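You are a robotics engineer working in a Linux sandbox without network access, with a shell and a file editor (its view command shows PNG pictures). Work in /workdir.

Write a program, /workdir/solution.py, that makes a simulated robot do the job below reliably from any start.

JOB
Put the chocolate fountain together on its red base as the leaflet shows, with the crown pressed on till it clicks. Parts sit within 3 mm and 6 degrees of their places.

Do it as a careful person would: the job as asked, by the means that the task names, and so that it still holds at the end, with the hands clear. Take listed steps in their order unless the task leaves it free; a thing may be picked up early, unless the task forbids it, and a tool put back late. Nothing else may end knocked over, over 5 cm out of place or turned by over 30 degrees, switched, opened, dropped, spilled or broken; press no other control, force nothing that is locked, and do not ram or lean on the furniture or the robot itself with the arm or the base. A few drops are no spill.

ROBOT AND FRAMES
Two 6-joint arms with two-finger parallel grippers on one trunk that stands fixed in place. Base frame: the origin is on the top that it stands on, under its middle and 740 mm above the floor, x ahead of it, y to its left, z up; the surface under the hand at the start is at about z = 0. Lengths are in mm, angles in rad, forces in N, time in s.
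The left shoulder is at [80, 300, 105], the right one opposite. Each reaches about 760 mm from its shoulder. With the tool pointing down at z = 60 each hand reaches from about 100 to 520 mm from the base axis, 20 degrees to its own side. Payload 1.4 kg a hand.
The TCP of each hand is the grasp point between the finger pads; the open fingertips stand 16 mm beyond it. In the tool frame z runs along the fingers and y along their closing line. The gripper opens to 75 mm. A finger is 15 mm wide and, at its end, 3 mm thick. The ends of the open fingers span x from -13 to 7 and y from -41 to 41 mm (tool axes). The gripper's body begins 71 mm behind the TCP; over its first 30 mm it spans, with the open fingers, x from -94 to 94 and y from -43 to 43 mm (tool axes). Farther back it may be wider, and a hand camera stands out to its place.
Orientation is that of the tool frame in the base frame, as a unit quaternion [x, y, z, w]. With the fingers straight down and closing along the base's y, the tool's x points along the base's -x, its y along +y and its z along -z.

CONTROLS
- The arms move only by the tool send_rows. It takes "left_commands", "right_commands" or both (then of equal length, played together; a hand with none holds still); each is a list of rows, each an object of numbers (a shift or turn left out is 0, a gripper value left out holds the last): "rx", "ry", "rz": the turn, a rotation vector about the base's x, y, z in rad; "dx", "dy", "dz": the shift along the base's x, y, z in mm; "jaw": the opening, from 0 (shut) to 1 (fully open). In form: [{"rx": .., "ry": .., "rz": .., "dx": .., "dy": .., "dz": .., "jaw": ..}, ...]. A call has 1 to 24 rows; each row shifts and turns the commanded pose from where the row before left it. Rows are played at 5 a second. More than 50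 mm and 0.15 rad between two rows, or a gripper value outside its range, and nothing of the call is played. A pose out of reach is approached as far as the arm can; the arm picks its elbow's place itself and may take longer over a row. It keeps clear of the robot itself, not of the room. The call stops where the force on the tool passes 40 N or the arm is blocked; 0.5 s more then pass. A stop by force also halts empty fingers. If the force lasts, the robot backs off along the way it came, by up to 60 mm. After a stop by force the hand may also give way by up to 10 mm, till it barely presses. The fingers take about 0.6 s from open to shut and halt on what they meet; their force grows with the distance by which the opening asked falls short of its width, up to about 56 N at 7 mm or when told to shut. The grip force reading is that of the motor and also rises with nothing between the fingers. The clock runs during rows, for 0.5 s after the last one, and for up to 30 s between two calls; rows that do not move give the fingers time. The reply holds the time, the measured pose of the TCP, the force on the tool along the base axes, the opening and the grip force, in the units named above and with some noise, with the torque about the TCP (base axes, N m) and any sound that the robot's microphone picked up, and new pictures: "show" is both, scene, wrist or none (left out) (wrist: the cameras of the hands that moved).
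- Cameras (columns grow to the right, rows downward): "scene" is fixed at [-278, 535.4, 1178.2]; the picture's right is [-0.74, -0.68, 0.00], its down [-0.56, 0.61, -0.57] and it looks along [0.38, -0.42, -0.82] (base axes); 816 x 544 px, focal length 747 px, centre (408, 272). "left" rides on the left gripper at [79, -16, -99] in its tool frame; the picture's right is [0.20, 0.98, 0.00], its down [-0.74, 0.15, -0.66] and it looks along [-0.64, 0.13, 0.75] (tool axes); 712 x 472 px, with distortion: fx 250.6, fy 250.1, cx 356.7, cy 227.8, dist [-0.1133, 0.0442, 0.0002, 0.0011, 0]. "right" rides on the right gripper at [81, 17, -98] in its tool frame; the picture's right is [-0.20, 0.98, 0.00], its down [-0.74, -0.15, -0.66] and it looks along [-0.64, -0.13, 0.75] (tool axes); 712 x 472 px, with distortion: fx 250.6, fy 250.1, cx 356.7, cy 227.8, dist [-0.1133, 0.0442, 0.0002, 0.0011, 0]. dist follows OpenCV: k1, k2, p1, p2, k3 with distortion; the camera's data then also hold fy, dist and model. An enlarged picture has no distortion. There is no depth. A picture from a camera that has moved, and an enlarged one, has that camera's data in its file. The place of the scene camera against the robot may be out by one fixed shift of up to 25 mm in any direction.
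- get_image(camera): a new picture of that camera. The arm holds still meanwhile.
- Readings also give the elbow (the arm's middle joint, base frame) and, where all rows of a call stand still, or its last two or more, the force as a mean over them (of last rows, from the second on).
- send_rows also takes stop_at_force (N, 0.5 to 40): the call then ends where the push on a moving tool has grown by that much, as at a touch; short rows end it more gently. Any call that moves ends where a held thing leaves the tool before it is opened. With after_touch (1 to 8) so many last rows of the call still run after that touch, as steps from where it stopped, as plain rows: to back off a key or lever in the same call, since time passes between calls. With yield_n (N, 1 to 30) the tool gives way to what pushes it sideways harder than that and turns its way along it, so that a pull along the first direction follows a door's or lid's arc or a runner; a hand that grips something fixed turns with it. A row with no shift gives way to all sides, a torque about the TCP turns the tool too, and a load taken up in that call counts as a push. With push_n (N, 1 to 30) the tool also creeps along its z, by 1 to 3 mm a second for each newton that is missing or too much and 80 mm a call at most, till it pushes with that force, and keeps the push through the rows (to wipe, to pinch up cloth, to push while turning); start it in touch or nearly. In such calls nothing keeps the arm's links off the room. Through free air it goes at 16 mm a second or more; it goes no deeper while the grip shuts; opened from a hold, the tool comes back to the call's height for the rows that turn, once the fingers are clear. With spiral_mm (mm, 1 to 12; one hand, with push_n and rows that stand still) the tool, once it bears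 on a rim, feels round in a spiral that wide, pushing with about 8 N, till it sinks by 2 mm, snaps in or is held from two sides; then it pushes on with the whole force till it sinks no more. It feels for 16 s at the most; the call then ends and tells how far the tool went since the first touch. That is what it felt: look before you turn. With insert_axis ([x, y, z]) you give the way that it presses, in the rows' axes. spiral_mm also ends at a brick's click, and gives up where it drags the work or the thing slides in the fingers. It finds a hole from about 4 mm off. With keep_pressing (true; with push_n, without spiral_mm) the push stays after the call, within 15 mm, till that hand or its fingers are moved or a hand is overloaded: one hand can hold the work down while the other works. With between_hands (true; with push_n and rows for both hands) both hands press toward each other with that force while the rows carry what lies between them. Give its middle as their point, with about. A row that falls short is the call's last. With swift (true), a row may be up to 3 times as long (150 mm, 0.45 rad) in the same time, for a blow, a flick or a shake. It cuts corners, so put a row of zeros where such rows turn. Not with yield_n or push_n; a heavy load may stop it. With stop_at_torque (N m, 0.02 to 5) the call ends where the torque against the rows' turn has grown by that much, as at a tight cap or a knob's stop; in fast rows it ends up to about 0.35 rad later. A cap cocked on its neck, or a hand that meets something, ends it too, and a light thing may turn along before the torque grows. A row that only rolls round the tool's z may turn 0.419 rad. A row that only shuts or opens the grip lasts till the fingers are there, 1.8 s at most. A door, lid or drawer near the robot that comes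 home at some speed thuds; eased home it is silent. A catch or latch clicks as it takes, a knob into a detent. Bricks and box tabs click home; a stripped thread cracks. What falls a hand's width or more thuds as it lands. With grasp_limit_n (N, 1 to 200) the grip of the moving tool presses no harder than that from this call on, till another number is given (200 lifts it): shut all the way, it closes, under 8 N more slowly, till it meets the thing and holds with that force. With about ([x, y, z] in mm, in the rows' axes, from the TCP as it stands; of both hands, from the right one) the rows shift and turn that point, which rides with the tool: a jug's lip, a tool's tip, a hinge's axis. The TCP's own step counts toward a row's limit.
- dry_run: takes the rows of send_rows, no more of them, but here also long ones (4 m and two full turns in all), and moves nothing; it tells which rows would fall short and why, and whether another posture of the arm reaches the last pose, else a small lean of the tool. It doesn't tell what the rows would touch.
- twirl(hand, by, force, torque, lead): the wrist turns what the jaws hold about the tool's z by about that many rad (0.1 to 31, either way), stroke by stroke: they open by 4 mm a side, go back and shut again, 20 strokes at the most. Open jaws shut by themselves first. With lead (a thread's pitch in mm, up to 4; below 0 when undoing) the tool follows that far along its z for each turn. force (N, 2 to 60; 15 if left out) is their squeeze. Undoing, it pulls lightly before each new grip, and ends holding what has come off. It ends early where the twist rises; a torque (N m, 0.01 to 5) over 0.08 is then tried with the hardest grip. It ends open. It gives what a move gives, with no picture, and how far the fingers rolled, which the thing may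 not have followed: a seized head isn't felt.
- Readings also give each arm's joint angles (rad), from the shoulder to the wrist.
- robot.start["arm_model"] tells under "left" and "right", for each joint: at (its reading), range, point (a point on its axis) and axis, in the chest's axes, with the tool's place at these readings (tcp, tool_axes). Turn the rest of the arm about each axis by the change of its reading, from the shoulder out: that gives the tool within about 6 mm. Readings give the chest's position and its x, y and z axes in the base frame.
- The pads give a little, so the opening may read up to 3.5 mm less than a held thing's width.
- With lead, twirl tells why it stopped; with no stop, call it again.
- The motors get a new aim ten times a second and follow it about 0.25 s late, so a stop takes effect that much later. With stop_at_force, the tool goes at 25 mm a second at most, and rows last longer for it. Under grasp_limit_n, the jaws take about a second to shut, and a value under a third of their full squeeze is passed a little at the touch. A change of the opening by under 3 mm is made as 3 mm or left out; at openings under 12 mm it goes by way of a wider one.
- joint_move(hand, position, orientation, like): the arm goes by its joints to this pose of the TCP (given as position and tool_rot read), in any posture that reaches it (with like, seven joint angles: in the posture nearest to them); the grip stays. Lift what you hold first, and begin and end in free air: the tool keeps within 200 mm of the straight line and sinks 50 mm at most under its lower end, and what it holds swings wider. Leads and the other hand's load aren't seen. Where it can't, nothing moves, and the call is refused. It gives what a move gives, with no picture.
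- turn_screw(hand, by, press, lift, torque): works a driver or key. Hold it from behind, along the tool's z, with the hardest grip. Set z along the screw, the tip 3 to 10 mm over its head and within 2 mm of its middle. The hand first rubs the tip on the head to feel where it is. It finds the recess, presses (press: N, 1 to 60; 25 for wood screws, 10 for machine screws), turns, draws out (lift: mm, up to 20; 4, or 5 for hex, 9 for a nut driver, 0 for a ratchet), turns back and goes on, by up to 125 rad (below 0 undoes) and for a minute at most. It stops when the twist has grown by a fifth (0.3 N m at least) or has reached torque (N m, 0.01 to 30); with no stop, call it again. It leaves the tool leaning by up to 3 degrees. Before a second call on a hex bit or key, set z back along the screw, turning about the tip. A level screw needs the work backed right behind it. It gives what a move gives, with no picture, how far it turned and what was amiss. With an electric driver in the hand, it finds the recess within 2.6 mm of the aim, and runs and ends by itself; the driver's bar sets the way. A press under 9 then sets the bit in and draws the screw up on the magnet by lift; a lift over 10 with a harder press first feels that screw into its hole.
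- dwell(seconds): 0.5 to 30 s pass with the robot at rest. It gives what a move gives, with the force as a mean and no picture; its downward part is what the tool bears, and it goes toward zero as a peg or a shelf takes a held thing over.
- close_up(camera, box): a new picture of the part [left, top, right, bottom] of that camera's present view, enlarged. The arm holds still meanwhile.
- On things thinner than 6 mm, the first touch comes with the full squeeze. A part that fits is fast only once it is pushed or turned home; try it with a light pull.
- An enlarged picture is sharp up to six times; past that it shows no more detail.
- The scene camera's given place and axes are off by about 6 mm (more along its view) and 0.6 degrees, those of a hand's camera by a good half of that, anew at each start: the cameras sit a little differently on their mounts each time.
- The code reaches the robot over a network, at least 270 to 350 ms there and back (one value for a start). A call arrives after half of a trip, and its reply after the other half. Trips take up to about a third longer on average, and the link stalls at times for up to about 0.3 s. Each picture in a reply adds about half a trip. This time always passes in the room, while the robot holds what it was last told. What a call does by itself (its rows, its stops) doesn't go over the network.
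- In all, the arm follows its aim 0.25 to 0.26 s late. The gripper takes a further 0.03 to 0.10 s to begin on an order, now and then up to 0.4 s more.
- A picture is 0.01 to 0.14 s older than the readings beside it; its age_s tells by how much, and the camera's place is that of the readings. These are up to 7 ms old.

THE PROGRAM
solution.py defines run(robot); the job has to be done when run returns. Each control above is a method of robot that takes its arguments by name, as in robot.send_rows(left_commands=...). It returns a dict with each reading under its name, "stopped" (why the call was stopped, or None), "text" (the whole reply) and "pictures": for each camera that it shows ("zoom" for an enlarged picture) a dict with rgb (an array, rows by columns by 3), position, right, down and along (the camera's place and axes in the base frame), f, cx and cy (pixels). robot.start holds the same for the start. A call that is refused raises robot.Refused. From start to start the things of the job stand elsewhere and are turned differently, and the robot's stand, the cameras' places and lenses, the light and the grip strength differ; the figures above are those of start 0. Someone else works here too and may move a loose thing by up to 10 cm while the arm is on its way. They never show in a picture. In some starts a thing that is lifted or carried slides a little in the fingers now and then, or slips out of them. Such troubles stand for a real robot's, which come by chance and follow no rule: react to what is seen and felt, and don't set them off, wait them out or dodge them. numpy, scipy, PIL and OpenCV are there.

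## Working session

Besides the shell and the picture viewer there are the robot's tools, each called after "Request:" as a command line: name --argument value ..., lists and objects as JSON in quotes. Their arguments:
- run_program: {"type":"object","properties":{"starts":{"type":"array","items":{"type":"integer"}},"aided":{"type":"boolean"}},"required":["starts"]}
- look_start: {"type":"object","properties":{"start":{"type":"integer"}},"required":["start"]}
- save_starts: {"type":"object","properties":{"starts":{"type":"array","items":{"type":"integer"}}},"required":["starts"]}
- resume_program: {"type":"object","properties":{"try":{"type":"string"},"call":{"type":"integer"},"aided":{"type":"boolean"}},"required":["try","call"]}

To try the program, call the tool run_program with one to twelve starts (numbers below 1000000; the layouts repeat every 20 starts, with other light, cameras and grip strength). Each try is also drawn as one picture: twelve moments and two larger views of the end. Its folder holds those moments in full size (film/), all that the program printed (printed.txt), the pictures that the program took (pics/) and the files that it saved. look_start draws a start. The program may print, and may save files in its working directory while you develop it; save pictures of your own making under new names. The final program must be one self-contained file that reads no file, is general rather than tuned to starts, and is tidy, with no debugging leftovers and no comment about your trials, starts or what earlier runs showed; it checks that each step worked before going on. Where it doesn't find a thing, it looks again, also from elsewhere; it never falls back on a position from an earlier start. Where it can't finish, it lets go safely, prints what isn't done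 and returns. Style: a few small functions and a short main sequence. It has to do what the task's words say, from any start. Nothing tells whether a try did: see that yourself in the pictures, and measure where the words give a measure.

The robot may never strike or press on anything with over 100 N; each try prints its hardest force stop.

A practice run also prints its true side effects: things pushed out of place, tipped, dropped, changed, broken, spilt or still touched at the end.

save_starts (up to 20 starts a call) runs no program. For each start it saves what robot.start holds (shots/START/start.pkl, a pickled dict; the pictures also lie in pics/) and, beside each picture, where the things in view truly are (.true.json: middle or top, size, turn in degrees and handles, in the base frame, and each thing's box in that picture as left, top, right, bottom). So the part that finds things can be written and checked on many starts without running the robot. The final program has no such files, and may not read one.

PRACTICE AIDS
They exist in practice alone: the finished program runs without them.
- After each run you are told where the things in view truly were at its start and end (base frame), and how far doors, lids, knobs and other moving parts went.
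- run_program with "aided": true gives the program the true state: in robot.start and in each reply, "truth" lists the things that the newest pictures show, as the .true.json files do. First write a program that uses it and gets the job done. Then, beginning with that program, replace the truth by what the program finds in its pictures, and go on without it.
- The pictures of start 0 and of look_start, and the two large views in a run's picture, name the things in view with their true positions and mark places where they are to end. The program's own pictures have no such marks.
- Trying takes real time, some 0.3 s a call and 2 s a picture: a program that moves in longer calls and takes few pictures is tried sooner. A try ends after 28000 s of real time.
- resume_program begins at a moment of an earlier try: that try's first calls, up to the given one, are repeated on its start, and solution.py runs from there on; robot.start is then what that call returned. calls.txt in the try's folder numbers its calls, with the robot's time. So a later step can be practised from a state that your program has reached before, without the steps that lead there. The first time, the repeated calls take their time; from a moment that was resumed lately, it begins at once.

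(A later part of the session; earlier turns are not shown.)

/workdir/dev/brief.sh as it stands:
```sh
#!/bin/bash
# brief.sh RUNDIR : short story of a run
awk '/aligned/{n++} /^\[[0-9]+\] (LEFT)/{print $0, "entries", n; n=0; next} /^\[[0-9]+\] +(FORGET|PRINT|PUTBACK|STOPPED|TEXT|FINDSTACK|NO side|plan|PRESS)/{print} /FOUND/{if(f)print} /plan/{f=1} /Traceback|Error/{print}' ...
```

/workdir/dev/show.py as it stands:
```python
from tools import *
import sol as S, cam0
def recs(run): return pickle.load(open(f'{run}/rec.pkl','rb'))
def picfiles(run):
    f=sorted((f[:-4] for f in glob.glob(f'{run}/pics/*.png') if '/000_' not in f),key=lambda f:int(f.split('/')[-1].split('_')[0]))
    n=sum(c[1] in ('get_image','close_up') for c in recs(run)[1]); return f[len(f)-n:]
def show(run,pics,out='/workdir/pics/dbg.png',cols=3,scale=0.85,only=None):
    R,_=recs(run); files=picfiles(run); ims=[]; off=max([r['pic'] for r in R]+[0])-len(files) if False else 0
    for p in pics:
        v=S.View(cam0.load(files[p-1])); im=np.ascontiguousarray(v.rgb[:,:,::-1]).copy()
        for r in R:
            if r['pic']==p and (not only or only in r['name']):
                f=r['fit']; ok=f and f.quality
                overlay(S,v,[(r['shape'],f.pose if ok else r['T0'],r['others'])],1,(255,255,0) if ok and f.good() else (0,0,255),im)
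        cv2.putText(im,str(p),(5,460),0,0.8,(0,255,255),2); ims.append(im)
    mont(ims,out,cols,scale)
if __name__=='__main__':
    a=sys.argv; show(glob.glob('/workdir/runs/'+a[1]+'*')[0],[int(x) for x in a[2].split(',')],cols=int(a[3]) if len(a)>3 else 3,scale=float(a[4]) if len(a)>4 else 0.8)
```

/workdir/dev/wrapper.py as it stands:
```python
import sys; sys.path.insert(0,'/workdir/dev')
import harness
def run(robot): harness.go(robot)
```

```bash
cd /workdir/dev; cp wrapper.py ../solution.py; python3 -c "import sol"
```

```text
(no output)
```

Request:
run_program --starts '[200,202,203,204,206,210,212,213,214,215,218,219]'

```text
start 200: the program ran to its end; ended at 974 s after 616 calls; force stops 0; side effects: none; picture: runs/017_start200/film.png
truly, at the start (base frame, mm): red fountain base middle [290.0, -50.0, 54.0], turned -90.0 degrees; steel fountain basin middle [303.0, 179.0, 24.0], turned 179.0 degrees; white spiral auger middle [375.0, -290.0, 88.0], turned 180.0 degrees; cream fountain tower middle [375.0, -213.0, 100.0], turned -180.0 degrees; large steel tier middle [260.0, -403.0, 22.0], turned -180.0 degrees; red spacer sleeve middle [375.0, -365.0, 20.0], turned -180.0 degrees; middle steel tier middle [258.0, -250.0, 22.0], turned -180.0 degrees; red spacer sleeve middle [375.0, -438.0, 20.0], turned 180.0 degrees; small steel tier middle [360.0, 338.0, 22.0], turned 179.0 degrees; cream fountain crown middle [245.0, 340.0, 20.0], turned 179.0 degrees; brown tower tray middle [300.0, -325.0, 12.0], turned -180.0 degrees; brown basin tray middle [304.0, 239.0, 7.0], turned 179.0 degrees; fountain leaflet middle [565.0, 46.0, 133.0], turned -88.0 degrees
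truly, at the end (base frame, mm): red fountain base middle [290.0, -50.0, 54.0], turned -90.0 degrees; steel fountain basin middle [289.0, -51.0, 89.0], turned 150.0 degrees; cream fountain tower middle [290.0, -51.0, 169.0], turned -178.0 degrees; middle steel tier middle [290.0, -51.0, 184.0], turned -107.0 degrees; small steel tier middle [290.0, -52.0, 230.0], turned 86.0 degrees; cream fountain crown middle [290.0, -51.0, 264.0], turned 74.0 degrees; brown tower tray middle [301.0, -325.0, 12.0], turned 180.0 degrees; brown basin tray middle [304.0, 239.0, 7.0], turned 179.0 degrees
[616] The fountain is put together.
real 1965 cpu 91 pics 155

start 202: the program ran to its end; ended at 1031 s after 671 calls; force stops 0; side effects: none; picture: runs/017_start202/film.png
truly, at the start (base frame, mm): red fountain base middle [290.0, 200.0, 54.0], turned -90.0 degrees; steel fountain basin middle [332.0, 430.0, 24.0], turned -173.0 degrees; white spiral auger middle [375.0, -40.0, 88.0], turned 180.0 degrees; cream fountain tower middle [375.0, 37.0, 100.0], turned -180.0 degrees; large steel tier middle [260.0, -153.0, 22.0], turned -180.0 degrees; red spacer sleeve middle [375.0, -115.0, 20.0], turned -180.0 degrees; middle steel tier middle [258.0, 0.0, 22.0], turned -180.0 degrees; red spacer sleeve middle [375.0, -188.0, 20.0], turned 180.0 degrees; small steel tier middle [368.0, 596.0, 22.0], turned -173.0 degrees; cream fountain crown middle [253.0, 582.0, 20.0], turned -173.0 degrees; fountain leaflet middle [583.0, 175.0, 133.0], turned -90.0 degrees; brown basin tray middle [325.0, 490.0, 7.0], turned -173.0 degrees; brown tower tray middle [300.0, -75.0, 12.0], turned -180.0 degrees; folded red t-shirt middle [496.0, -249.0, -195.0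], turned -89.0 degrees; folded red t-shirt middle [492.0, -256.0, -215.0], turned -91.0 degrees; folded grey jeans middle [222.0, -252.0, -186.0], turned -89.0 degrees
truly, at the end (base frame, mm): red fountain base middle [290.0, 200.0, 54.0], turned -90.0 degrees; steel fountain basin middle [289.0, 200.0, 89.0], turned 169.0 degrees; cream fountain tower middle [289.0, 201.0, 169.0], turned 138.0 degrees; large steel tier middle [288.0, 200.0, 138.0], turned 173.0 degrees; middle steel tier middle [288.0, 201.0, 184.0], turned -176.0 degrees; small steel tier middle [288.0, 201.0, 230.0], turned 100.0 degrees; cream fountain crown middle [289.0, 201.0, 264.0], turned 110.0 degrees; brown basin tray middle [325.0, 490.0, 7.0], turned -173.0 degrees
[671] The fountain is put together.
real 2142 cpu 91 pics 167

start 203: the program ran to its end; ended at 996 s after 638 calls; force stops 0; side effects: none; picture: runs/017_start203/film.png
truly, at the start (base frame, mm): red fountain base middle [290.0, -50.0, 54.0], turned -90.0 degrees; steel fountain basin middle [310.0, 210.0, 24.0], turned 179.0 degrees; white spiral auger middle [375.0, -290.0, 88.0], turned 180.0 degrees; cream fountain tower middle [375.0, -213.0, 100.0], turned -180.0 degrees; large steel tier middle [260.0, -403.0, 22.0], turned -180.0 degrees; red spacer sleeve middle [375.0, -365.0, 20.0], turned -180.0 degrees; middle steel tier middle [258.0, -250.0, 22.0], turned -180.0 degrees; red spacer sleeve middle [375.0, -438.0, 20.0], turned 180.0 degrees; small steel tier middle [369.0, 369.0, 22.0], turned 179.0 degrees; cream fountain crown middle [254.0, 371.0, 20.0], turned 179.0 degrees; brown basin tray middle [312.0, 270.0, 7.0], turned 179.0 degrees; brown tower tray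 middle [300.0, -325.0, 12.0], turned -180.0 degrees; fountain leaflet middle [586.0, -37.0, 133.0], turned -88.0 degrees
truly, at the end (base frame, mm): red fountain base middle [290.0, -50.0, 54.0], turned -90.0 degrees; steel fountain basin middle [291.0, -50.0, 89.0], turned 162.0 degrees; cream fountain tower middle [291.0, -50.0, 169.0], turned -179.0 degrees; large steel tier middle [291.0, -50.0, 138.0], turned -151.0 degrees; middle steel tier middle [292.0, -49.0, 184.0], turned -107.0 degrees; small steel tier middle [292.0, -49.0, 230.0], turned 88.0 degrees; cream fountain crown middle [291.0, -50.0, 264.0], turned 61.0 degrees; brown tower tray middle [300.0, -325.0, 12.0], turned 180.0 degrees; brown basin tray middle [312.0, 270.0, 7.0], turned 179.0 degrees
[638] The fountain is put together.
real 2024 cpu 89 pics 155

start 204: the program ran to its end; ended at 966 s after 628 calls; force stops 0; side effects: none; picture: runs/017_start204/film.png
truly, at the start (base frame, mm): red fountain base middle [290.0, -50.0, 54.0], turned -90.0 degrees; steel fountain basin middle [329.0, 193.0, 24.0], turned -173.0 degrees; white spiral auger middle [375.0, -290.0, 88.0], turned 180.0 degrees; cream fountain tower middle [375.0, -213.0, 100.0], turned -180.0 degrees; large steel tier middle [260.0, -403.0, 22.0], turned -180.0 degrees; red spacer sleeve middle [375.0, -365.0, 20.0], turned -180.0 degrees; middle steel tier middle [258.0, -250.0, 22.0], turned -180.0 degrees; red spacer sleeve middle [375.0, -438.0, 20.0], turned 180.0 degrees; small steel tier middle [364.0, 359.0, 22.0], turned -173.0 degrees; cream fountain crown middle [249.0, 345.0, 20.0], turned -173.0 degrees; brown basin tray middle [322.0, 253.0, 7.0], turned -173.0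 degrees; brown tower tray middle [300.0, -325.0, 12.0], turned -180.0 degrees; fountain leaflet middle [586.0, -42.0, 133.0], turned -93.0 degrees
truly, at the end (base frame, mm): steel fountain basin middle [289.0, -50.0, 89.0], turned 149.0 degrees; cream fountain tower middle [288.0, -50.0, 169.0], turned -180.0 degrees; large steel tier middle [289.0, -50.0, 138.0], turned -159.0 degrees; middle steel tier middle [287.0, -50.0, 184.0], turned 173.0 degrees; small steel tier middle [287.0, -51.0, 230.0], turned 91.0 degrees; cream fountain crown middle [288.0, -50.0, 264.0], turned 91.0 degrees; brown tower tray middle [300.0, -325.0, 12.0], turned 180.0 degrees; brown basin tray middle [322.0, 253.0, 7.0], turned -173.0 degrees
[628] The fountain is put together.
real 1837 cpu 94 pics 159

start 206: the program ran to its end; ended at 1046 s after 652 calls; force stops 0; side effects: none; picture: runs/017_start206/film.png
truly, at the start (base frame, mm): red fountain base middle [290.0, -50.0, 54.0], turned -90.0 degrees; steel fountain basin middle [307.0, 195.0, 24.0], turned 179.0 degrees; white spiral auger middle [375.0, -290.0, 88.0], turned 180.0 degrees; cream fountain tower middle [375.0, -213.0, 100.0], turned -180.0 degrees; large steel tier middle [260.0, -403.0, 22.0], turned -180.0 degrees; red spacer sleeve middle [375.0, -365.0, 20.0], turned -180.0 degrees; middle steel tier middle [258.0, -250.0, 22.0], turned -180.0 degrees; red spacer sleeve middle [375.0, -438.0, 20.0], turned 180.0 degrees; small steel tier middle [365.0, 354.0, 22.0], turned 179.0 degrees; cream fountain crown middle [250.0, 356.0, 20.0], turned 179.0 degrees; brown basin tray middle [308.0, 255.0, 7.0], turned 179.0 degrees; brown tower tray middle [300.0, -325.0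, 12.0], turned -180.0 degrees; fountain leaflet middle [569.0, 29.0, 133.0], turned -95.0 degrees
truly, at the end (base frame, mm): red fountain base middle [290.0, -50.0, 54.0], turned -90.0 degrees; steel fountain basin middle [290.0, -49.0, 89.0], turned 135.0 degrees; cream fountain tower middle [291.0, -49.0, 169.0], turned -178.0 degrees; large steel tier middle [291.0, -49.0, 138.0], turned -165.0 degrees; middle steel tier middle [290.0, -49.0, 184.0], turned -106.0 degrees; small steel tier middle [291.0, -49.0, 230.0], turned 84.0 degrees; cream fountain crown middle [291.0, -49.0, 264.0], turned 68.0 degrees; brown tower tray middle [300.0, -325.0, 12.0], turned 180.0 degrees; brown basin tray middle [308.0, 255.0, 7.0], turned 179.0 degrees
[652] The fountain is put together.
real 2272 cpu 93 pics 159

start 210: the program ran to its end; ended at 1009 s after 635 calls; force stops 0; side effects: none; picture: runs/017_start210/film.png
truly, at the start (base frame, mm): red fountain base middle [290.0, -50.0, 54.0], turned -90.0 degrees; steel fountain basin middle [312.0, 222.0, 24.0], turned 180.0 degrees; white spiral auger middle [375.0, -290.0, 88.0], turned 180.0 degrees; cream fountain tower middle [375.0, -213.0, 100.0], turned -180.0 degrees; large steel tier middle [260.0, -403.0, 22.0], turned -180.0 degrees; red spacer sleeve middle [375.0, -365.0, 20.0], turned -180.0 degrees; middle steel tier middle [258.0, -250.0, 22.0], turned -180.0 degrees; red spacer sleeve middle [375.0, -438.0, 20.0], turned 180.0 degrees; small steel tier middle [369.0, 381.0, 22.0], turned 180.0 degrees; cream fountain crown middle [254.0, 382.0, 20.0], turned 180.0 degrees; brown basin tray middle [313.0, 282.0, 7.0], turned 180.0 degrees; brown tower tray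 middle [300.0, -325.0, 12.0], turned -180.0 degrees; fountain leaflet middle [569.0, 17.0, 133.0], turned -86.0 degrees
truly, at the end (base frame, mm): red fountain base middle [290.0, -50.0, 54.0], turned -90.0 degrees; steel fountain basin middle [289.0, -50.0, 89.0], turned 119.0 degrees; cream fountain tower middle [288.0, -51.0, 169.0], turned -179.0 degrees; large steel tier middle [289.0, -51.0, 138.0], turned -156.0 degrees; middle steel tier middle [289.0, -51.0, 184.0], turned -110.0 degrees; small steel tier middle [288.0, -51.0, 230.0], turned 86.0 degrees; cream fountain crown middle [288.0, -51.0, 264.0], turned 58.0 degrees; brown tower tray middle [300.0, -325.0, 12.0], turned 180.0 degrees; brown basin tray middle [313.0, 282.0, 7.0], turned 180.0 degrees
[635] The fountain is put together.
real 2010 cpu 96 pics 163

start 212: the program ran to its end; ended at 1059 s after 668 calls; force stops 0; side effects: none; picture: runs/017_start212/film.png
truly, at the start (base frame, mm): red fountain base middle [290.0, -50.0, 54.0], turned -90.0 degrees; steel fountain basin middle [312.0, 190.0, 24.0], turned -178.0 degrees; white spiral auger middle [375.0, -290.0, 88.0], turned 180.0 degrees; cream fountain tower middle [375.0, -213.0, 100.0], turned -180.0 degrees; large steel tier middle [260.0, -403.0, 22.0], turned -180.0 degrees; red spacer sleeve middle [375.0, -365.0, 20.0], turned -180.0 degrees; middle steel tier middle [258.0, -250.0, 22.0], turned -180.0 degrees; red spacer sleeve middle [375.0, -438.0, 20.0], turned 180.0 degrees; small steel tier middle [362.0, 351.0, 22.0], turned -178.0 degrees; cream fountain crown middle [247.0, 348.0, 20.0], turned -178.0 degrees; brown basin tray middle [310.0, 250.0, 7.0], turned -178.0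 degrees; brown tower tray middle [300.0, -325.0, 12.0], turned -180.0 degrees; fountain leaflet middle [566.0, -90.0, 133.0], turned -95.0 degrees
truly, at the end (base frame, mm): steel fountain basin middle [291.0, -50.0, 89.0], turned 149.0 degrees; cream fountain tower middle [292.0, -50.0, 169.0], turned -179.0 degrees; large steel tier middle [292.0, -50.0, 138.0], turned -156.0 degrees; middle steel tier middle [292.0, -49.0, 184.0], turned 176.0 degrees; small steel tier middle [292.0, -50.0, 230.0], turned 87.0 degrees; cream fountain crown middle [292.0, -50.0, 264.0], turned 74.0 degrees; brown tower tray middle [300.0, -325.0, 12.0], turned 180.0 degrees; brown basin tray middle [310.0, 250.0, 7.0], turned -178.0 degrees
[668] The fountain is put together.
real 2134 cpu 90 pics 157

start 213: the program ran to its end; ended at 1021 s after 641 calls; force stops 0; side effects: none; picture: runs/017_start213/film.png
truly, at the start (base frame, mm): red fountain base middle [290.0, 200.0, 54.0], turned -90.0 degrees; steel fountain basin middle [337.0, 452.0, 24.0], turned -171.0 degrees; white spiral auger middle [375.0, -40.0, 88.0], turned 180.0 degrees; cream fountain tower middle [375.0, 37.0, 100.0], turned -180.0 degrees; large steel tier middle [260.0, -153.0, 22.0], turned -180.0 degrees; red spacer sleeve middle [375.0, -115.0, 20.0], turned -180.0 degrees; middle steel tier middle [258.0, 0.0, 22.0], turned -180.0 degrees; red spacer sleeve middle [375.0, -188.0, 20.0], turned 180.0 degrees; small steel tier middle [366.0, 619.0, 22.0], turned -171.0 degrees; cream fountain crown middle [253.0, 601.0, 20.0], turned -171.0 degrees; fountain leaflet middle [586.0, 154.0, 133.0], turned -90.0 degrees; brown basin tray middle [328.0, 511.0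, 7.0], turned -171.0 degrees; brown tower tray middle [300.0, -75.0, 12.0], turned -180.0 degrees
truly, at the end (base frame, mm): red fountain base middle [290.0, 200.0, 54.0], turned -90.0 degrees; steel fountain basin middle [289.0, 200.0, 89.0], turned 106.0 degrees; white spiral auger middle [290.0, 200.0, 173.0], turned -142.0 degrees; cream fountain tower middle [288.0, 200.0, 169.0], turned 136.0 degrees; large steel tier middle [289.0, 201.0, 138.0], turned 173.0 degrees; middle steel tier middle [289.0, 200.0, 184.0], turned -177.0 degrees; small steel tier middle [289.0, 199.0, 230.0], turned 97.0 degrees; cream fountain crown middle [288.0, 200.0, 264.0], turned 107.0 degrees; brown basin tray middle [328.0, 511.0, 7.0], turned -171.0 degrees
[641] The fountain is put together.
real 2007 cpu 92 pics 162

start 214: the program ran to its end; ended at 977 s after 635 calls; force stops 0; side effects: none; picture: runs/017_start214/film.png
truly, at the start (base frame, mm): red fountain base middle [290.0, -50.0, 54.0], turned -90.0 degrees; steel fountain basin middle [300.0, 165.0, 24.0], turned 180.0 degrees; white spiral auger middle [375.0, -290.0, 88.0], turned 180.0 degrees; cream fountain tower middle [375.0, -213.0, 100.0], turned -180.0 degrees; large steel tier middle [260.0, -403.0, 22.0], turned -180.0 degrees; red spacer sleeve middle [375.0, -365.0, 20.0], turned -180.0 degrees; middle steel tier middle [258.0, -250.0, 22.0], turned -180.0 degrees; red spacer sleeve middle [375.0, -438.0, 20.0], turned 180.0 degrees; small steel tier middle [355.0, 325.0, 22.0], turned -180.0 degrees; cream fountain crown middle [240.0, 325.0, 20.0], turned 180.0 degrees; brown tower tray middle [300.0, -325.0, 12.0], turned -180.0 degrees; brown basin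 tray middle [300.0, 225.0, 7.0], turned -180.0 degrees; fountain leaflet middle [562.0, -58.0, 133.0], turned -90.0 degrees
truly, at the end (base frame, mm): steel fountain basin middle [290.0, -49.0, 89.0], turned 154.0 degrees; cream fountain tower middle [289.0, -49.0, 169.0], turned -177.0 degrees; middle steel tier middle [289.0, -48.0, 184.0], turned -105.0 degrees; small steel tier middle [289.0, -48.0, 230.0], turned 90.0 degrees; cream fountain crown middle [289.0, -49.0, 264.0], turned 79.0 degrees; brown tower tray middle [301.0, -325.0, 12.0], turned 180.0 degrees; brown basin tray middle [300.0, 225.0, 7.0], turned -180.0 degrees
[635] The fountain is put together.
real 1976 cpu 93 pics 159

start 215: the program ran to its end; ended at 3055 s after 1880 calls; force stops 0; side effects: none; picture: runs/017_start215/film.png
truly, at the start (base frame, mm): red fountain base middle [290.0, 100.0, 54.0], turned -90.0 degrees; steel fountain basin middle [300.0, 315.0, 24.0], turned 180.0 degrees; white spiral auger middle [375.0, -140.0, 88.0], turned 180.0 degrees; cream fountain tower middle [375.0, -63.0, 100.0], turned -180.0 degrees; large steel tier middle [260.0, -253.0, 22.0], turned -180.0 degrees; red spacer sleeve middle [375.0, -215.0, 20.0], turned -180.0 degrees; middle steel tier middle [258.0, -100.0, 22.0], turned -180.0 degrees; red spacer sleeve middle [375.0, -288.0, 20.0], turned 180.0 degrees; small steel tier middle [355.0, 475.0, 22.0], turned -180.0 degrees; cream fountain crown middle [240.0, 475.0, 20.0], turned 180.0 degrees; brown basin tray middle [300.0, 375.0, 7.0], turned -180.0 degrees; fountain leaflet middle [572.0, 191.0, 133.0], turned -96.0 degrees; brown tower tray middle [300.0, -175.0, 12.0], turned -180.0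 degrees
truly, at the end (base frame, mm): red fountain base middle [290.0, 100.0, 54.0], turned -90.0 degrees; steel fountain basin middle [289.0, 100.0, 89.0], turned 83.0 degrees; white spiral auger middle [290.0, 100.0, 173.0], turned -141.0 degrees; cream fountain tower middle [289.0, 100.0, 169.0], turned 128.0 degrees; large steel tier middle [289.0, 101.0, 138.0], turned 163.0 degrees; middle steel tier middle [290.0, 101.0, 184.0], turned -179.0 degrees; small steel tier middle [290.0, 101.0, 230.0], turned 102.0 degrees; cream fountain crown middle [289.0, 100.0, 264.0], turned 111.0 degrees; brown basin tray middle [300.0, 375.0, 7.0], turned 180.0 degrees; brown tower tray middle [301.0, -175.0, 12.0], turned -180.0 degrees; fountain leaflet middle [572.0, 191.0, 133.0], turned -96.0 degrees
[121] the right arm did not get there: stopped in row 24 (right hand): the arm was blocked; the commanded pose is now the measured one
[206] the right arm did not get there: stopped in row 24 (right hand): the arm was blocked; the commanded pose is now the measured one
[547] the large tier does not go on
[745] the large tier does not go on
[1052] the first sleeve does not go on
[1257] the first sleeve does not go on
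[1543] the middle tier does not go on
[1880] The fountain is put together.
real 5373 cpu 200 pics 453

start 218: the program ran to its end; ended at 1090 s after 681 calls; force stops 0; side effects: none; picture: runs/017_start218/film.png
truly, at the start (base frame, mm): red fountain base middle [290.0, 150.0, 54.0], turned -90.0 degrees; steel fountain basin middle [307.0, 372.0, 24.0], turned 180.0 degrees; white spiral auger middle [375.0, -90.0, 88.0], turned 180.0 degrees; cream fountain tower middle [375.0, -13.0, 100.0], turned -180.0 degrees; large steel tier middle [260.0, -203.0, 22.0], turned -180.0 degrees; red spacer sleeve middle [375.0, -165.0, 20.0], turned -180.0 degrees; middle steel tier middle [258.0, -50.0, 22.0], turned -180.0 degrees; red spacer sleeve middle [375.0, -238.0, 20.0], turned 180.0 degrees; small steel tier middle [362.0, 532.0, 22.0], turned 180.0 degrees; cream fountain crown middle [247.0, 532.0, 20.0], turned 180.0 degrees; brown basin tray middle [307.0, 432.0, 7.0], turned 180.0 degrees; fountain leaflet middle [591.0, 207.0, 133.0], turned -94.0 degrees; brown tower tray middle [300.0, -125.0, 12.0], turned -180.0 degrees
truly, at the end (base frame, mm): red fountain base middle [290.0, 150.0, 54.0], turned -90.0 degrees; steel fountain basin middle [290.0, 150.0, 89.0], turned 79.0 degrees; cream fountain tower middle [291.0, 151.0, 169.0], turned -160.0 degrees; large steel tier middle [292.0, 150.0, 138.0], turned -102.0 degrees; middle steel tier middle [291.0, 151.0, 184.0], turned -172.0 degrees; small steel tier middle [291.0, 151.0, 230.0], turned 99.0 degrees; cream fountain crown middle [291.0, 151.0, 264.0], turned 96.0 degrees; brown basin tray middle [307.0, 432.0, 7.0], turned 180.0 degrees; brown tower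 tray middle [300.0, -125.0, 12.0], turned -180.0 degrees
[464] the second sleeve is not where it was
[681] The fountain is put together.
real 2245 cpu 92 pics 167

start 219: the program ran to its end; ended at 1030 s after 635 calls; force stops 0; side effects: none; picture: runs/017_start219/film.png
truly, at the start (base frame, mm): red fountain base middle [290.0, -50.0, 54.0], turned -90.0 degrees; steel fountain basin middle [319.0, 177.0, 24.0], turned -178.0 degrees; white spiral auger middle [375.0, -290.0, 88.0], turned 180.0 degrees; cream fountain tower middle [375.0, -213.0, 100.0], turned -180.0 degrees; large steel tier middle [260.0, -403.0, 22.0], turned -180.0 degrees; red spacer sleeve middle [375.0, -365.0, 20.0], turned -180.0 degrees; middle steel tier middle [258.0, -250.0, 22.0], turned -180.0 degrees; red spacer sleeve middle [375.0, -438.0, 20.0], turned 180.0 degrees; small steel tier middle [369.0, 339.0, 22.0], turned -178.0 degrees; cream fountain crown middle [254.0, 335.0, 20.0], turned -178.0 degrees; brown basin tray middle [317.0, 237.0, 7.0], turned -178.0 degrees; brown tower tray middle [300.0, -325.0, 12.0], turned -180.0 degrees; fountain leaflet middle [593.0, -32.0, 133.0], turned -90.0 degrees
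truly, at the end (base frame, mm): red fountain base middle [290.0, -50.0, 54.0], turned -90.0 degrees; steel fountain basin middle [291.0, -50.0, 89.0], turned 150.0 degrees; cream fountain tower middle [292.0, -50.0, 169.0], turned -179.0 degrees; large steel tier middle [292.0, -50.0, 138.0], turned -156.0 degrees; red spacer sleeve middle [293.0, -49.0, 170.0], turned -119.0 degrees; middle steel tier middle [293.0, -50.0, 184.0], turned -107.0 degrees; red spacer sleeve middle [293.0, -50.0, 216.0], turned -109.0 degrees; small steel tier middle [293.0, -51.0, 230.0], turned 90.0 degrees; cream fountain crown middle [292.0, -50.0, 264.0], turned 76.0 degrees; brown tower tray middle [301.0, -325.0, 12.0], turned 180.0 degrees; brown basin tray middle [317.0, 237.0, 7.0], turned -178.0 degrees
[635] The fountain is put together.
real 2055 cpu 88 pics 147
```

```bash
cd /workdir/dev; ./brief.sh ../runs/017_start215 170 | head -90; ./brief.sh ../runs/017_start218 150 | sed -n 12,22p; for r in ../runs/017*; do echo $r $(./brief.sh $r | grep -o 'entries [0-9]*' | cut -c9- | xargs) $(grep -c "dry run refuses" $r/log.txt) $(grep -c "out of reach" $r/log.txt)  $(grep -c "STOPPED" $r/log.txt) $(grep -c "FORGET" $r/log.txt); done
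```

```text
[31] plan basin left [ 42.   34.5 -61.9] [289.5 318.2   5.1]
[54] STOPPED stopped in row 24 (right hand): the arm was blocked; the commanded pose is now the measured one
[88] LEFT basin True rel [ 0.4  0.4 69.2] tilt [ 0.1 -0.1] world [273.8 103.4  69.5] [-0.   0.2] entries 1
[88] plan auger right [36.  28.5 62. ] [ 356.7 -138.6    5. ]
[107] STOPPED stopped in row 24 (right hand): the arm was blocked; the commanded pose is now the measured one
[108] PUTBACK
[121] PRINT the right arm did not get there: stopped in row 24 (right hand): the arm was blocked; the commanded pose is now the measured one
[121] plan auger right [36.  28.8 82. ] [ 355.7 -137.7    5.3]
[173] LEFT auger True rel [ 0.1 -0.4 90.3] tilt [0.1 0. ] world [274.1 103.6  90.3] [ 0.1 -0. ] entries 1
[173] plan tower right [29.  38.9 62.1] [356.6 -61.    5.1]
[193] STOPPED stopped in row 24 (right hand): the arm was blocked; the commanded pose is now the measured one
[194] PUTBACK
[206] PRINT the right arm did not get there: stopped in row 24 (right hand): the arm was blocked; the commanded pose is now the measured one
[206] plan tower left [ 29.  -10.7 -62.6] [356.4 -62.4   4.8]
[230] STOPPED stopped in row 24 (right hand): the arm was blocked; the commanded pose is now the measured one
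[233] STOPPED stopped in row 7 (right hand): the arm was blocked; the commanded pose is now the measured one
[314] LEFT tower True rel [ 0.8  0.1 73.6] tilt [0.1 0.1] world [273.  103.1  73.9] [ 0. -0.] entries 2
[314] plan large tier right [ 33.  -24.7  62.2] [ 239.6 -250.6    4.9]
[350] STOPPED stopped in row 4 (right hand): the arm was blocked; the commanded pose is now the measured one
[352] STOPPED stopped in row 4 (right hand): the arm was blocked; the commanded pose is now the measured one
[358] STOPPED stopped in row 2 (right hand): the arm was blocked; the commanded pose is now the measured one
[361] STOPPED stopped in row 3 (right hand): the arm was blocked; the commanded pose is now the measured one
[371] STOPPED stopped in row 2 (right hand): the arm was blocked; the commanded pose is now the measured one
[373] STOPPED stopped in row 3 (right hand): the arm was blocked; the commanded pose is now the measured one
[376] STOPPED stopped in row 2 (right hand): the arm was blocked; the commanded pose is now the measured one
[380] STOPPED stopped in row 2 (right hand): the arm was blocked; the commanded pose is now the measured one
[382] STOPPED stopped in row 3 (right hand): the arm was blocked; the commanded pose is now the measured one
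[386] STOPPED stopped in row 2 (right hand): the arm was blocked; the commanded pose is now the measured one
[393] STOPPED stopped in row 2 (right hand): the arm was blocked; the commanded pose is now the measured one
[396] STOPPED stopped in row 3 (right hand): the arm was blocked; the commanded pose is now the measured one
[404] STOPPED stopped in row 3 (right hand): the arm was blocked; the commanded pose is now the measured one
[407] STOPPED stopped in row 3 (right hand): the arm was blocked; the commanded pose is now the measured one
[416] STOPPED stopped in row 3 (right hand): the arm was blocked; the commanded pose is now the measured one
[419] STOPPED stopped in row 3 (right hand): the arm was blocked; the commanded pose is now the measured one
[423] STOPPED stopped in row 2 (right hand): the arm was blocked; the commanded pose is now the measured one
[431] STOPPED stopped in row 2 (right hand): the arm was blocked; the commanded pose is now the measured one
[433] STOPPED stopped in row 3 (right hand): the arm was blocked; the commanded pose is now the measured one
[442] STOPPED stopped in row 2 (right hand): the arm was blocked; the commanded pose is now the measured one
[445] STOPPED stopped in row 3 (right hand): the arm was blocked; the commanded pose is now the measured one
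[453] STOPPED stopped in row 2 (right hand): the arm was blocked; the commanded pose is now the measured one
[456] STOPPED stopped in row 3 (right hand): the arm was blocked; the commanded pose is now the measured one
[468] STOPPED stopped in row 3 (right hand): the arm was blocked; the commanded pose is now the measured one
[471] STOPPED stopped in row 3 (right hand): the arm was blocked; the commanded pose is now the measured one
[475] STOPPED stopped in row 2 (right hand): the arm was blocked; the commanded pose is now the measured one
[480] STOPPED stopped in row 2 (right hand): the arm was blocked; the commanded pose is now the measured one
[487] STOPPED stopped in row 3 (right hand): the arm was blocked; the commanded pose is now the measured one
[490] STOPPED stopped in row 2 (right hand): the arm was blocked; the commanded pose is now the measured one
[495] STOPPED stopped in row 2 (right hand): the arm was blocked; the commanded pose is now the measured one
[498] STOPPED stopped in row 3 (right hand): the arm was blocked; the commanded pose is now the measured one
[512] STOPPED stopped in row 3 (right hand): the arm was blocked; the commanded pose is now the measured one
[515] STOPPED stopped in row 3 (right hand): the arm was blocked; the commanded pose is now the measured one
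[524] STOPPED stopped in row 3 (right hand): the arm was blocked; the commanded pose is now the measured one
[526] PUTBACK
[547] PRINT the large tier does not go on
[547] plan large tier right [33.  56.1 42.1] [ 241.5 -247.6    5.2]
[572] STOPPED stopped in row 2 (right hand): the arm was blocked; the commanded pose is now the measured one
[574] STOPPED stopped in row 4 (right hand): the arm was blocked; the commanded pose is now the measured one
[576] STOPPED stopped in row 3 (right hand): the arm was blocked; the commanded pose is now the measured one
[585] STOPPED stopped in row 3 (right hand): the arm was blocked; the commanded pose is now the measured one
[588] STOPPED stopped in row 2 (right hand): the arm was blocked; the commanded pose is now the measured one
[592] STOPPED stopped in row 3 (right hand): the arm was blocked; the commanded pose is now the measured one
[596] STOPPED stopped in row 2 (right hand): the arm was blocked; the commanded pose is now the measured one
[598] STOPPED stopped in row 3 (right hand): the arm was blocked; the commanded pose is now the measured one
[604] STOPPED stopped in row 2 (right hand): the arm was blocked; the commanded pose is now the measured one
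[606] STOPPED stopped in row 3 (right hand): the arm was blocked; the commanded pose is now the measured one
[615] STOPPED stopped in row 2 (right hand): the arm was blocked; the commanded pose is now the measured one
[618] STOPPED stopped in row 3 (right hand): the arm was blocked; the commanded pose is now the measured one
[622] STOPPED stopped in row 3 (right hand): the arm was blocked; the commanded pose is now the measured one
[624] STOPPED stopped in row 3 (right hand): the arm was blocked; the commanded pose is now the measured one
[627] STOPPED stopped in row 2 (right hand): the arm was blocked; the commanded pose is now the measured one
[631] STOPPED stopped in row 3 (right hand): the arm was blocked; the commanded pose is now the measured one
[633] STOPPED stopped in row 3 (right hand): the arm was blocked; the commanded pose is now the measured one
[636] STOPPED stopped in row 2 (right hand): the arm was blocked; the commanded pose is now the measured one
[640] STOPPED stopped in row 3 (right hand): the arm was blocked; the commanded pose is now the measured one
[644] STOPPED stopped in row 2 (right hand): the arm was blocked; the commanded pose is now the measured one
[646] STOPPED stopped in row 3 (right hand): the arm was blocked; the commanded pose is now the measured one
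[649] STOPPED stopped in row 2 (right hand): the arm was blocked; the commanded pose is now the measured one
[653] STOPPED stopped in row 2 (right hand): the arm was blocked; the commanded pose is now the measured one
[655] STOPPED stopped in row 3 (right hand): the arm was blocked; the commanded pose is now the measured one
[658] STOPPED stopped in row 2 (right hand): the arm was blocked; the commanded pose is now the measured one
[662] STOPPED stopped in row 3 (right hand): the arm was blocked; the commanded pose is now the measured one
[666] STOPPED stopped in row 2 (right hand): the arm was blocked; the commanded pose is now the measured one
[668] STOPPED stopped in row 3 (right hand): the arm was blocked; the commanded pose is now the measured one
[671] STOPPED stopped in row 2 (right hand): the arm was blocked; the commanded pose is now the measured one
[675] STOPPED stopped in row 3 (right hand): the arm was blocked; the commanded pose is now the measured one
[678] STOPPED stopped in row 2 (right hand): the arm was blocked; the commanded pose is now the measured one
[682] STOPPED stopped in row 2 (right hand): the arm was blocked; the commanded pose is now the measured one
[689] STOPPED stopped in row 2 (right hand): the arm was blocked; the commanded pose is now the measured one
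[692] STOPPED stopped in row 2 (right hand): the arm was blocked; the commanded pose is now the measured one
[695] STOPPED stopped in row 2 (right hand): the arm was blocked; the commanded pose is now the measured one
[452] LEFT middle tier True rel [-0.3 -0.3 93.3] tilt [-0.1 -0. ] world [288.8 153.  166.9] [0.4 0. ] entries 1
[452] plan second sleeve left [ 41.  -59.5 -32.8] [ 375.9 -236.7    4.9]
[463] FORGET second sleeve [ 375.9 -236.7    4.9]
[464] PRINT the second sleeve is not where it was
[474] FOUND second sleeve [ 297.6 -215.3    2.8]
[474] plan second sleeve right [38.  -0.4 63.3] [ 297.6 -215.3    2.8]
[539] LEFT second sleeve True rel [ -0.4  -0.6 126.9] tilt [ 0.4 -0.3] world [289.6 151.6 200.5] [0.4 0.3] entries 1
[539] plan small tier left [ 37.   38.4 -43.1] [355.9 534.1   5.1]
[606] LEFT small tier True rel [  0.   -0.5 139.6] tilt [0.  0.1] world [289.3 151.1 213.1] [0.5 0.1] entries 1
[606] plan crown left [ 52.   52.3 -33.4] [240.6 533.5   6.1]
[669] TEXT heard: snap
../runs/017_start200 1 1 2 1 1 1 1 1 1 0 0 0 0
../runs/017_start202 1 1 2 1 1 1 2 1 1 0 0 0 0
../runs/017_start203 1 1 2 1 1 1 1 1 1 0 1 0 0
../runs/017_start204 1 1 2 1 1 1 1 1 1 0 0 0 0
../runs/017_start206 1 1 2 1 1 1 1 1 2 0 0 0 0
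../runs/017_start210 1 1 2 1 1 1 1 1 1 0 0 0 0
../runs/017_start212 1 1 2 1 1 1 1 1 1 0 0 0 0
../runs/017_start213 1 1 2 1 1 1 1 1 1 0 0 0 0
../runs/017_start214 1 1 2 1 1 1 1 1 1 0 0 0 0
../runs/017_start215 1 1 2 29 29 15 5 1 1 0 0 218 0
../runs/017_start218 1 1 2 1 1 1 1 1 1 0 0 0 1
../runs/017_start219 1 1 2 1 1 1 1 1 1 0 0 0 0
```

View /workdir/runs/017_start219/film.png

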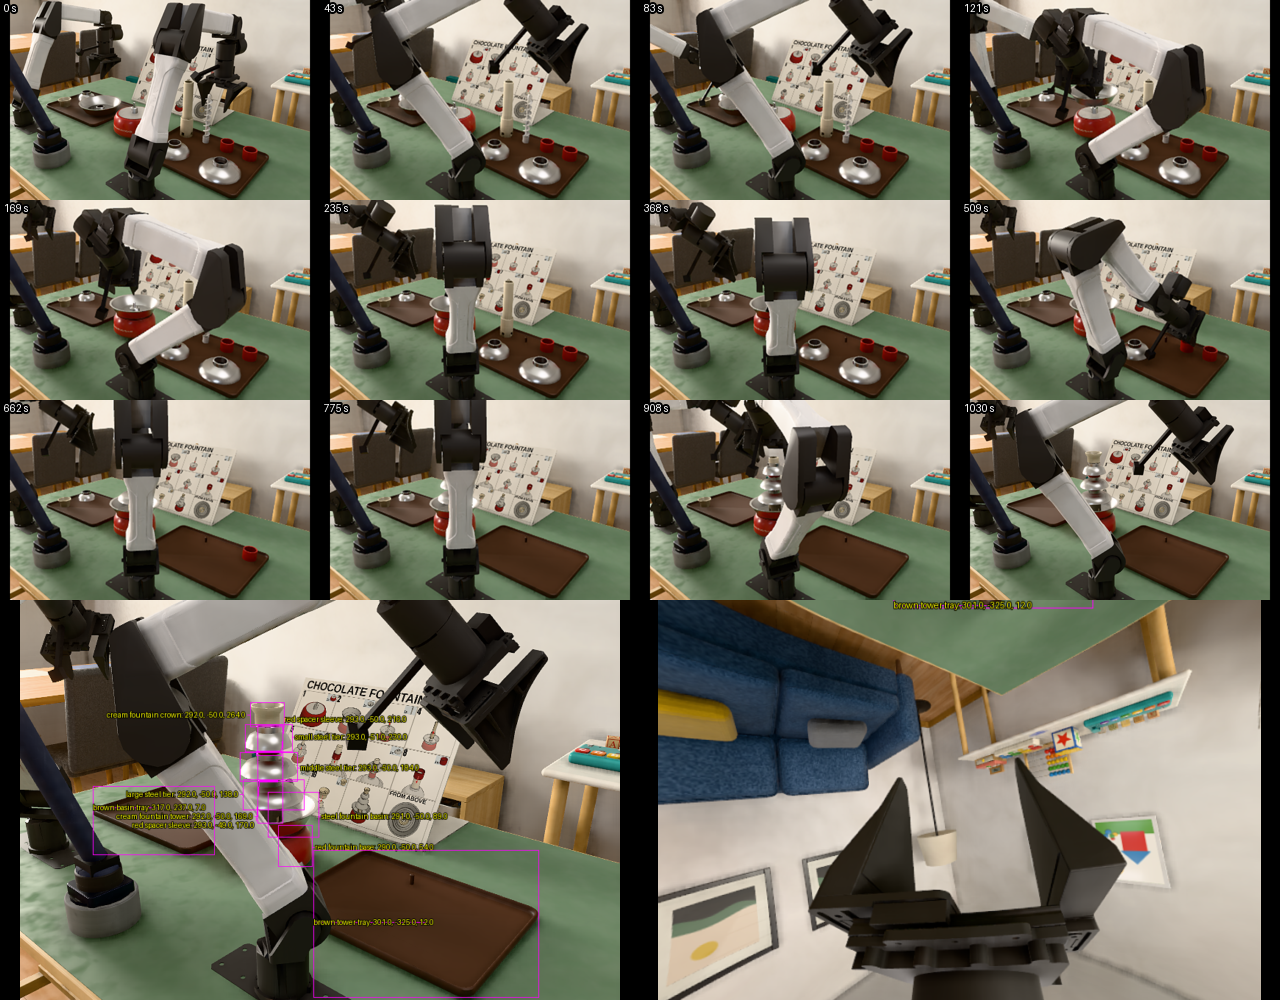

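```bash
cd /workdir/dev; python3 - <<'E'
from show import *
np.set_printoptions(precision=2,suppress=True,linewidth=200)
R,C=recs('/workdir/runs/017_start215'); last=None
for i,c in enumerate(C):
    if c[3].get('stopped'):
        r=c[3]; e=np.array(r['right_elbow'])
        if last is None or np.linalg.norm(e-last)>12: print(c[0],r['time'],r['right_position'],'elbow',e,np.array(r['right_joint angles']),r['right_wrist_force'],r['stopped'][:50]); last=e
E
ls ../runs/017_start215/film
```

```text
54 106.1 [192.8, 13.8, 239.9] elbow [  41.9 -384.1  347.1] [ 1.36 -0.41  0.    2.03  0.51  2.07  0.4 ] [0.0, -0.3, -0.5] stopped in row 24 (right hand): the arm was blocke
107 190.6 [250.5, 102.1, 269.6] elbow [  60.1 -300.   368. ] [ 1.15 -0.08  0.    1.71  0.39  1.64  0.04] [-0.1, -0.7, -0.4] stopped in row 24 (right hand): the arm was blocke
193 336.8 [212.8, 22.9, 414.4] elbow [  45.1 -335.1  361.9] [ 1.16 -0.22  0.    1.28  0.85  1.66  0.05] [-0.4, -0.4, -0.7] stopped in row 24 (right hand): the arm was blocke
233 415.5 [230.0, 45.7, 246.6] elbow [  36.8 -354.9  357.2] [ 1.18 -0.31  0.    1.98  0.36  1.75  0.12] [0.1, 0.4, 0.5] stopped in row 7 (right hand): the arm was blocked
350 588.0 [263.4, 121.7, 358.1] elbow [  79.9 -257.9  368. ] [1.13 0.1  0.   1.19 0.69 1.6  0.04] [0.5, 0.4, -0.7] stopped in row 4 (right hand): the arm was blocked
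352 592.1 [262.8, 121.5, 334.1] elbow [  73.9 -270.8  368.9] [1.13 0.04 0.   1.36 0.57 1.61 0.04] [0.3, -0.7, -0.6] stopped in row 4 (right hand): the arm was blocked
442 727.2 [265.1, 123.8, 326.9] elbow [  78.8 -259.1  368. ] [1.13 0.1  0.   1.28 0.65 1.61 0.04] [0.0, 0.7, 0.4] stopped in row 2 (right hand): the arm was blocked
515 836.7 [265.9, 124.7, 331.2] elbow [  85.  -247.1  366. ] [1.12 0.15 0.   1.18 0.74 1.59 0.04] [-0.3, -0.8, -0.7] stopped in row 3 (right hand): the arm was blocked
576 953.0 [259.4, 121.4, 334.5] elbow [  71.9 -261.   368. ] [1.26 0.08 0.   1.32 0.61 2.03 0.32] [0.4, 0.6, -0.5] stopped in row 3 (right hand): the arm was blocked
649 1067.5 [259.4, 122.4, 335.8] elbow [  77.1 -248.   366.9] [1.26 0.13 0.   1.22 0.71 2.02 0.32] [0.7, 2.8, 1.2] stopped in row 2 (right hand): the arm was blocked
776 1289.2 [186.1, 24.1, 328.2] elbow [  53.  -343.9  360.8] [ 1.41 -0.25  0.    1.54  0.87  2.14  0.47] [-0.2, -0.8, -1.2] stopped in row 24 (right hand): the arm was blocke
856 1414.4 [255.5, 129.2, 357.0] elbow [  86.  -240.1  365. ] [1.17 0.17 0.   1.06 0.8  1.64 0.03] [0.4, -0.3, -0.1] stopped in row 4 (right hand): the arm was blocked
1077 1765.7 [260.6, 125.5, 353.8] elbow [  88. -218.  360.] [1.24 0.26 0.   0.92 0.94 1.99 0.34] [1.4, 1.4, 2.4] stopped in row 4 (right hand): the arm was blocked
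1084 1776.3 [261.8, 124.7, 344.4] elbow [  84.  -230.1  363.2] [1.24 0.21 0.   1.04 0.85 1.98 0.34] [0.9, 0.5, -0.7] stopped in row 2 (right hand): the arm was blocked
1314 2143.5 [271.0, 125.7, 228.3] elbow [  78.  -269.9  369.1] [ 1.03  0.06  0.    1.71  0.31  1.27 -0.25] [-0.4, 1.0, 0.5] stopped in row 3 (right hand): the arm was blocked
1347 2202.7 [264.9, 122.2, 360.9] elbow [  89.9 -235.9  364. ] [1.14 0.19 0.   1.   0.85 1.63 0.04] [-1.2, 0.3, -1.9] stopped in row 4 (right hand): the arm was blocked
1349 2206.9 [264.7, 123.4, 331.7] elbow [  82.9 -250.1  367. ] [1.14 0.13 0.   1.2  0.73 1.63 0.04] [-0.5, -0.5, -1.4] stopped in row 4 (right hand): the arm was blocked
1477 2393.8 [265.5, 128.7, 331.6] elbow [  89.9 -235.1  364.1] [1.14 0.2  0.   1.09 0.81 1.62 0.05] [0.0, -1.0, -1.2] stopped in row 2 (right hand): the arm was blocked
1575 2560.9 [184.4, 25.6, 330.5] elbow [  47.8 -355.9  358.3] [ 1.37 -0.29  0.    1.6   0.79  2.    0.32] [0.1, -0.3, -0.6] stopped in row 24 (right hand): the arm was blocke
1643 2671.8 [265.5, 128.1, 342.2] elbow [  93. -228.  362.] [1.15 0.23 0.   1.   0.87 1.64 0.04] [-0.1, 0.7, -0.3] stopped in row 2 (right hand): the arm was blocked
1721 2789.7 [266.7, 128.8, 307.5] elbow [  85.1 -243.8  366.1] [1.14 0.16 0.   1.24 0.71 1.64 0.05] [-0.5, 0.8, 0.0] stopped in row 4 (right hand): the arm was blocked
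1772 2879.9 [183.0, 22.1, 332.4] elbow [  48.9 -356.9  357. ] [ 1.38 -0.3   0.    1.59  0.8   2.03  0.35] [0.2, -0.3, -0.1] stopped in row 24 (right hand): the arm was blocke
00_0s.png
01_88s.png
02_148s.png
03_299s.png
04_468s.png
05_797s.png
06_984s.png
07_1348s.png
08_1659s.png
09_2264s.png
10_2644s.png
11_3055s.png
```

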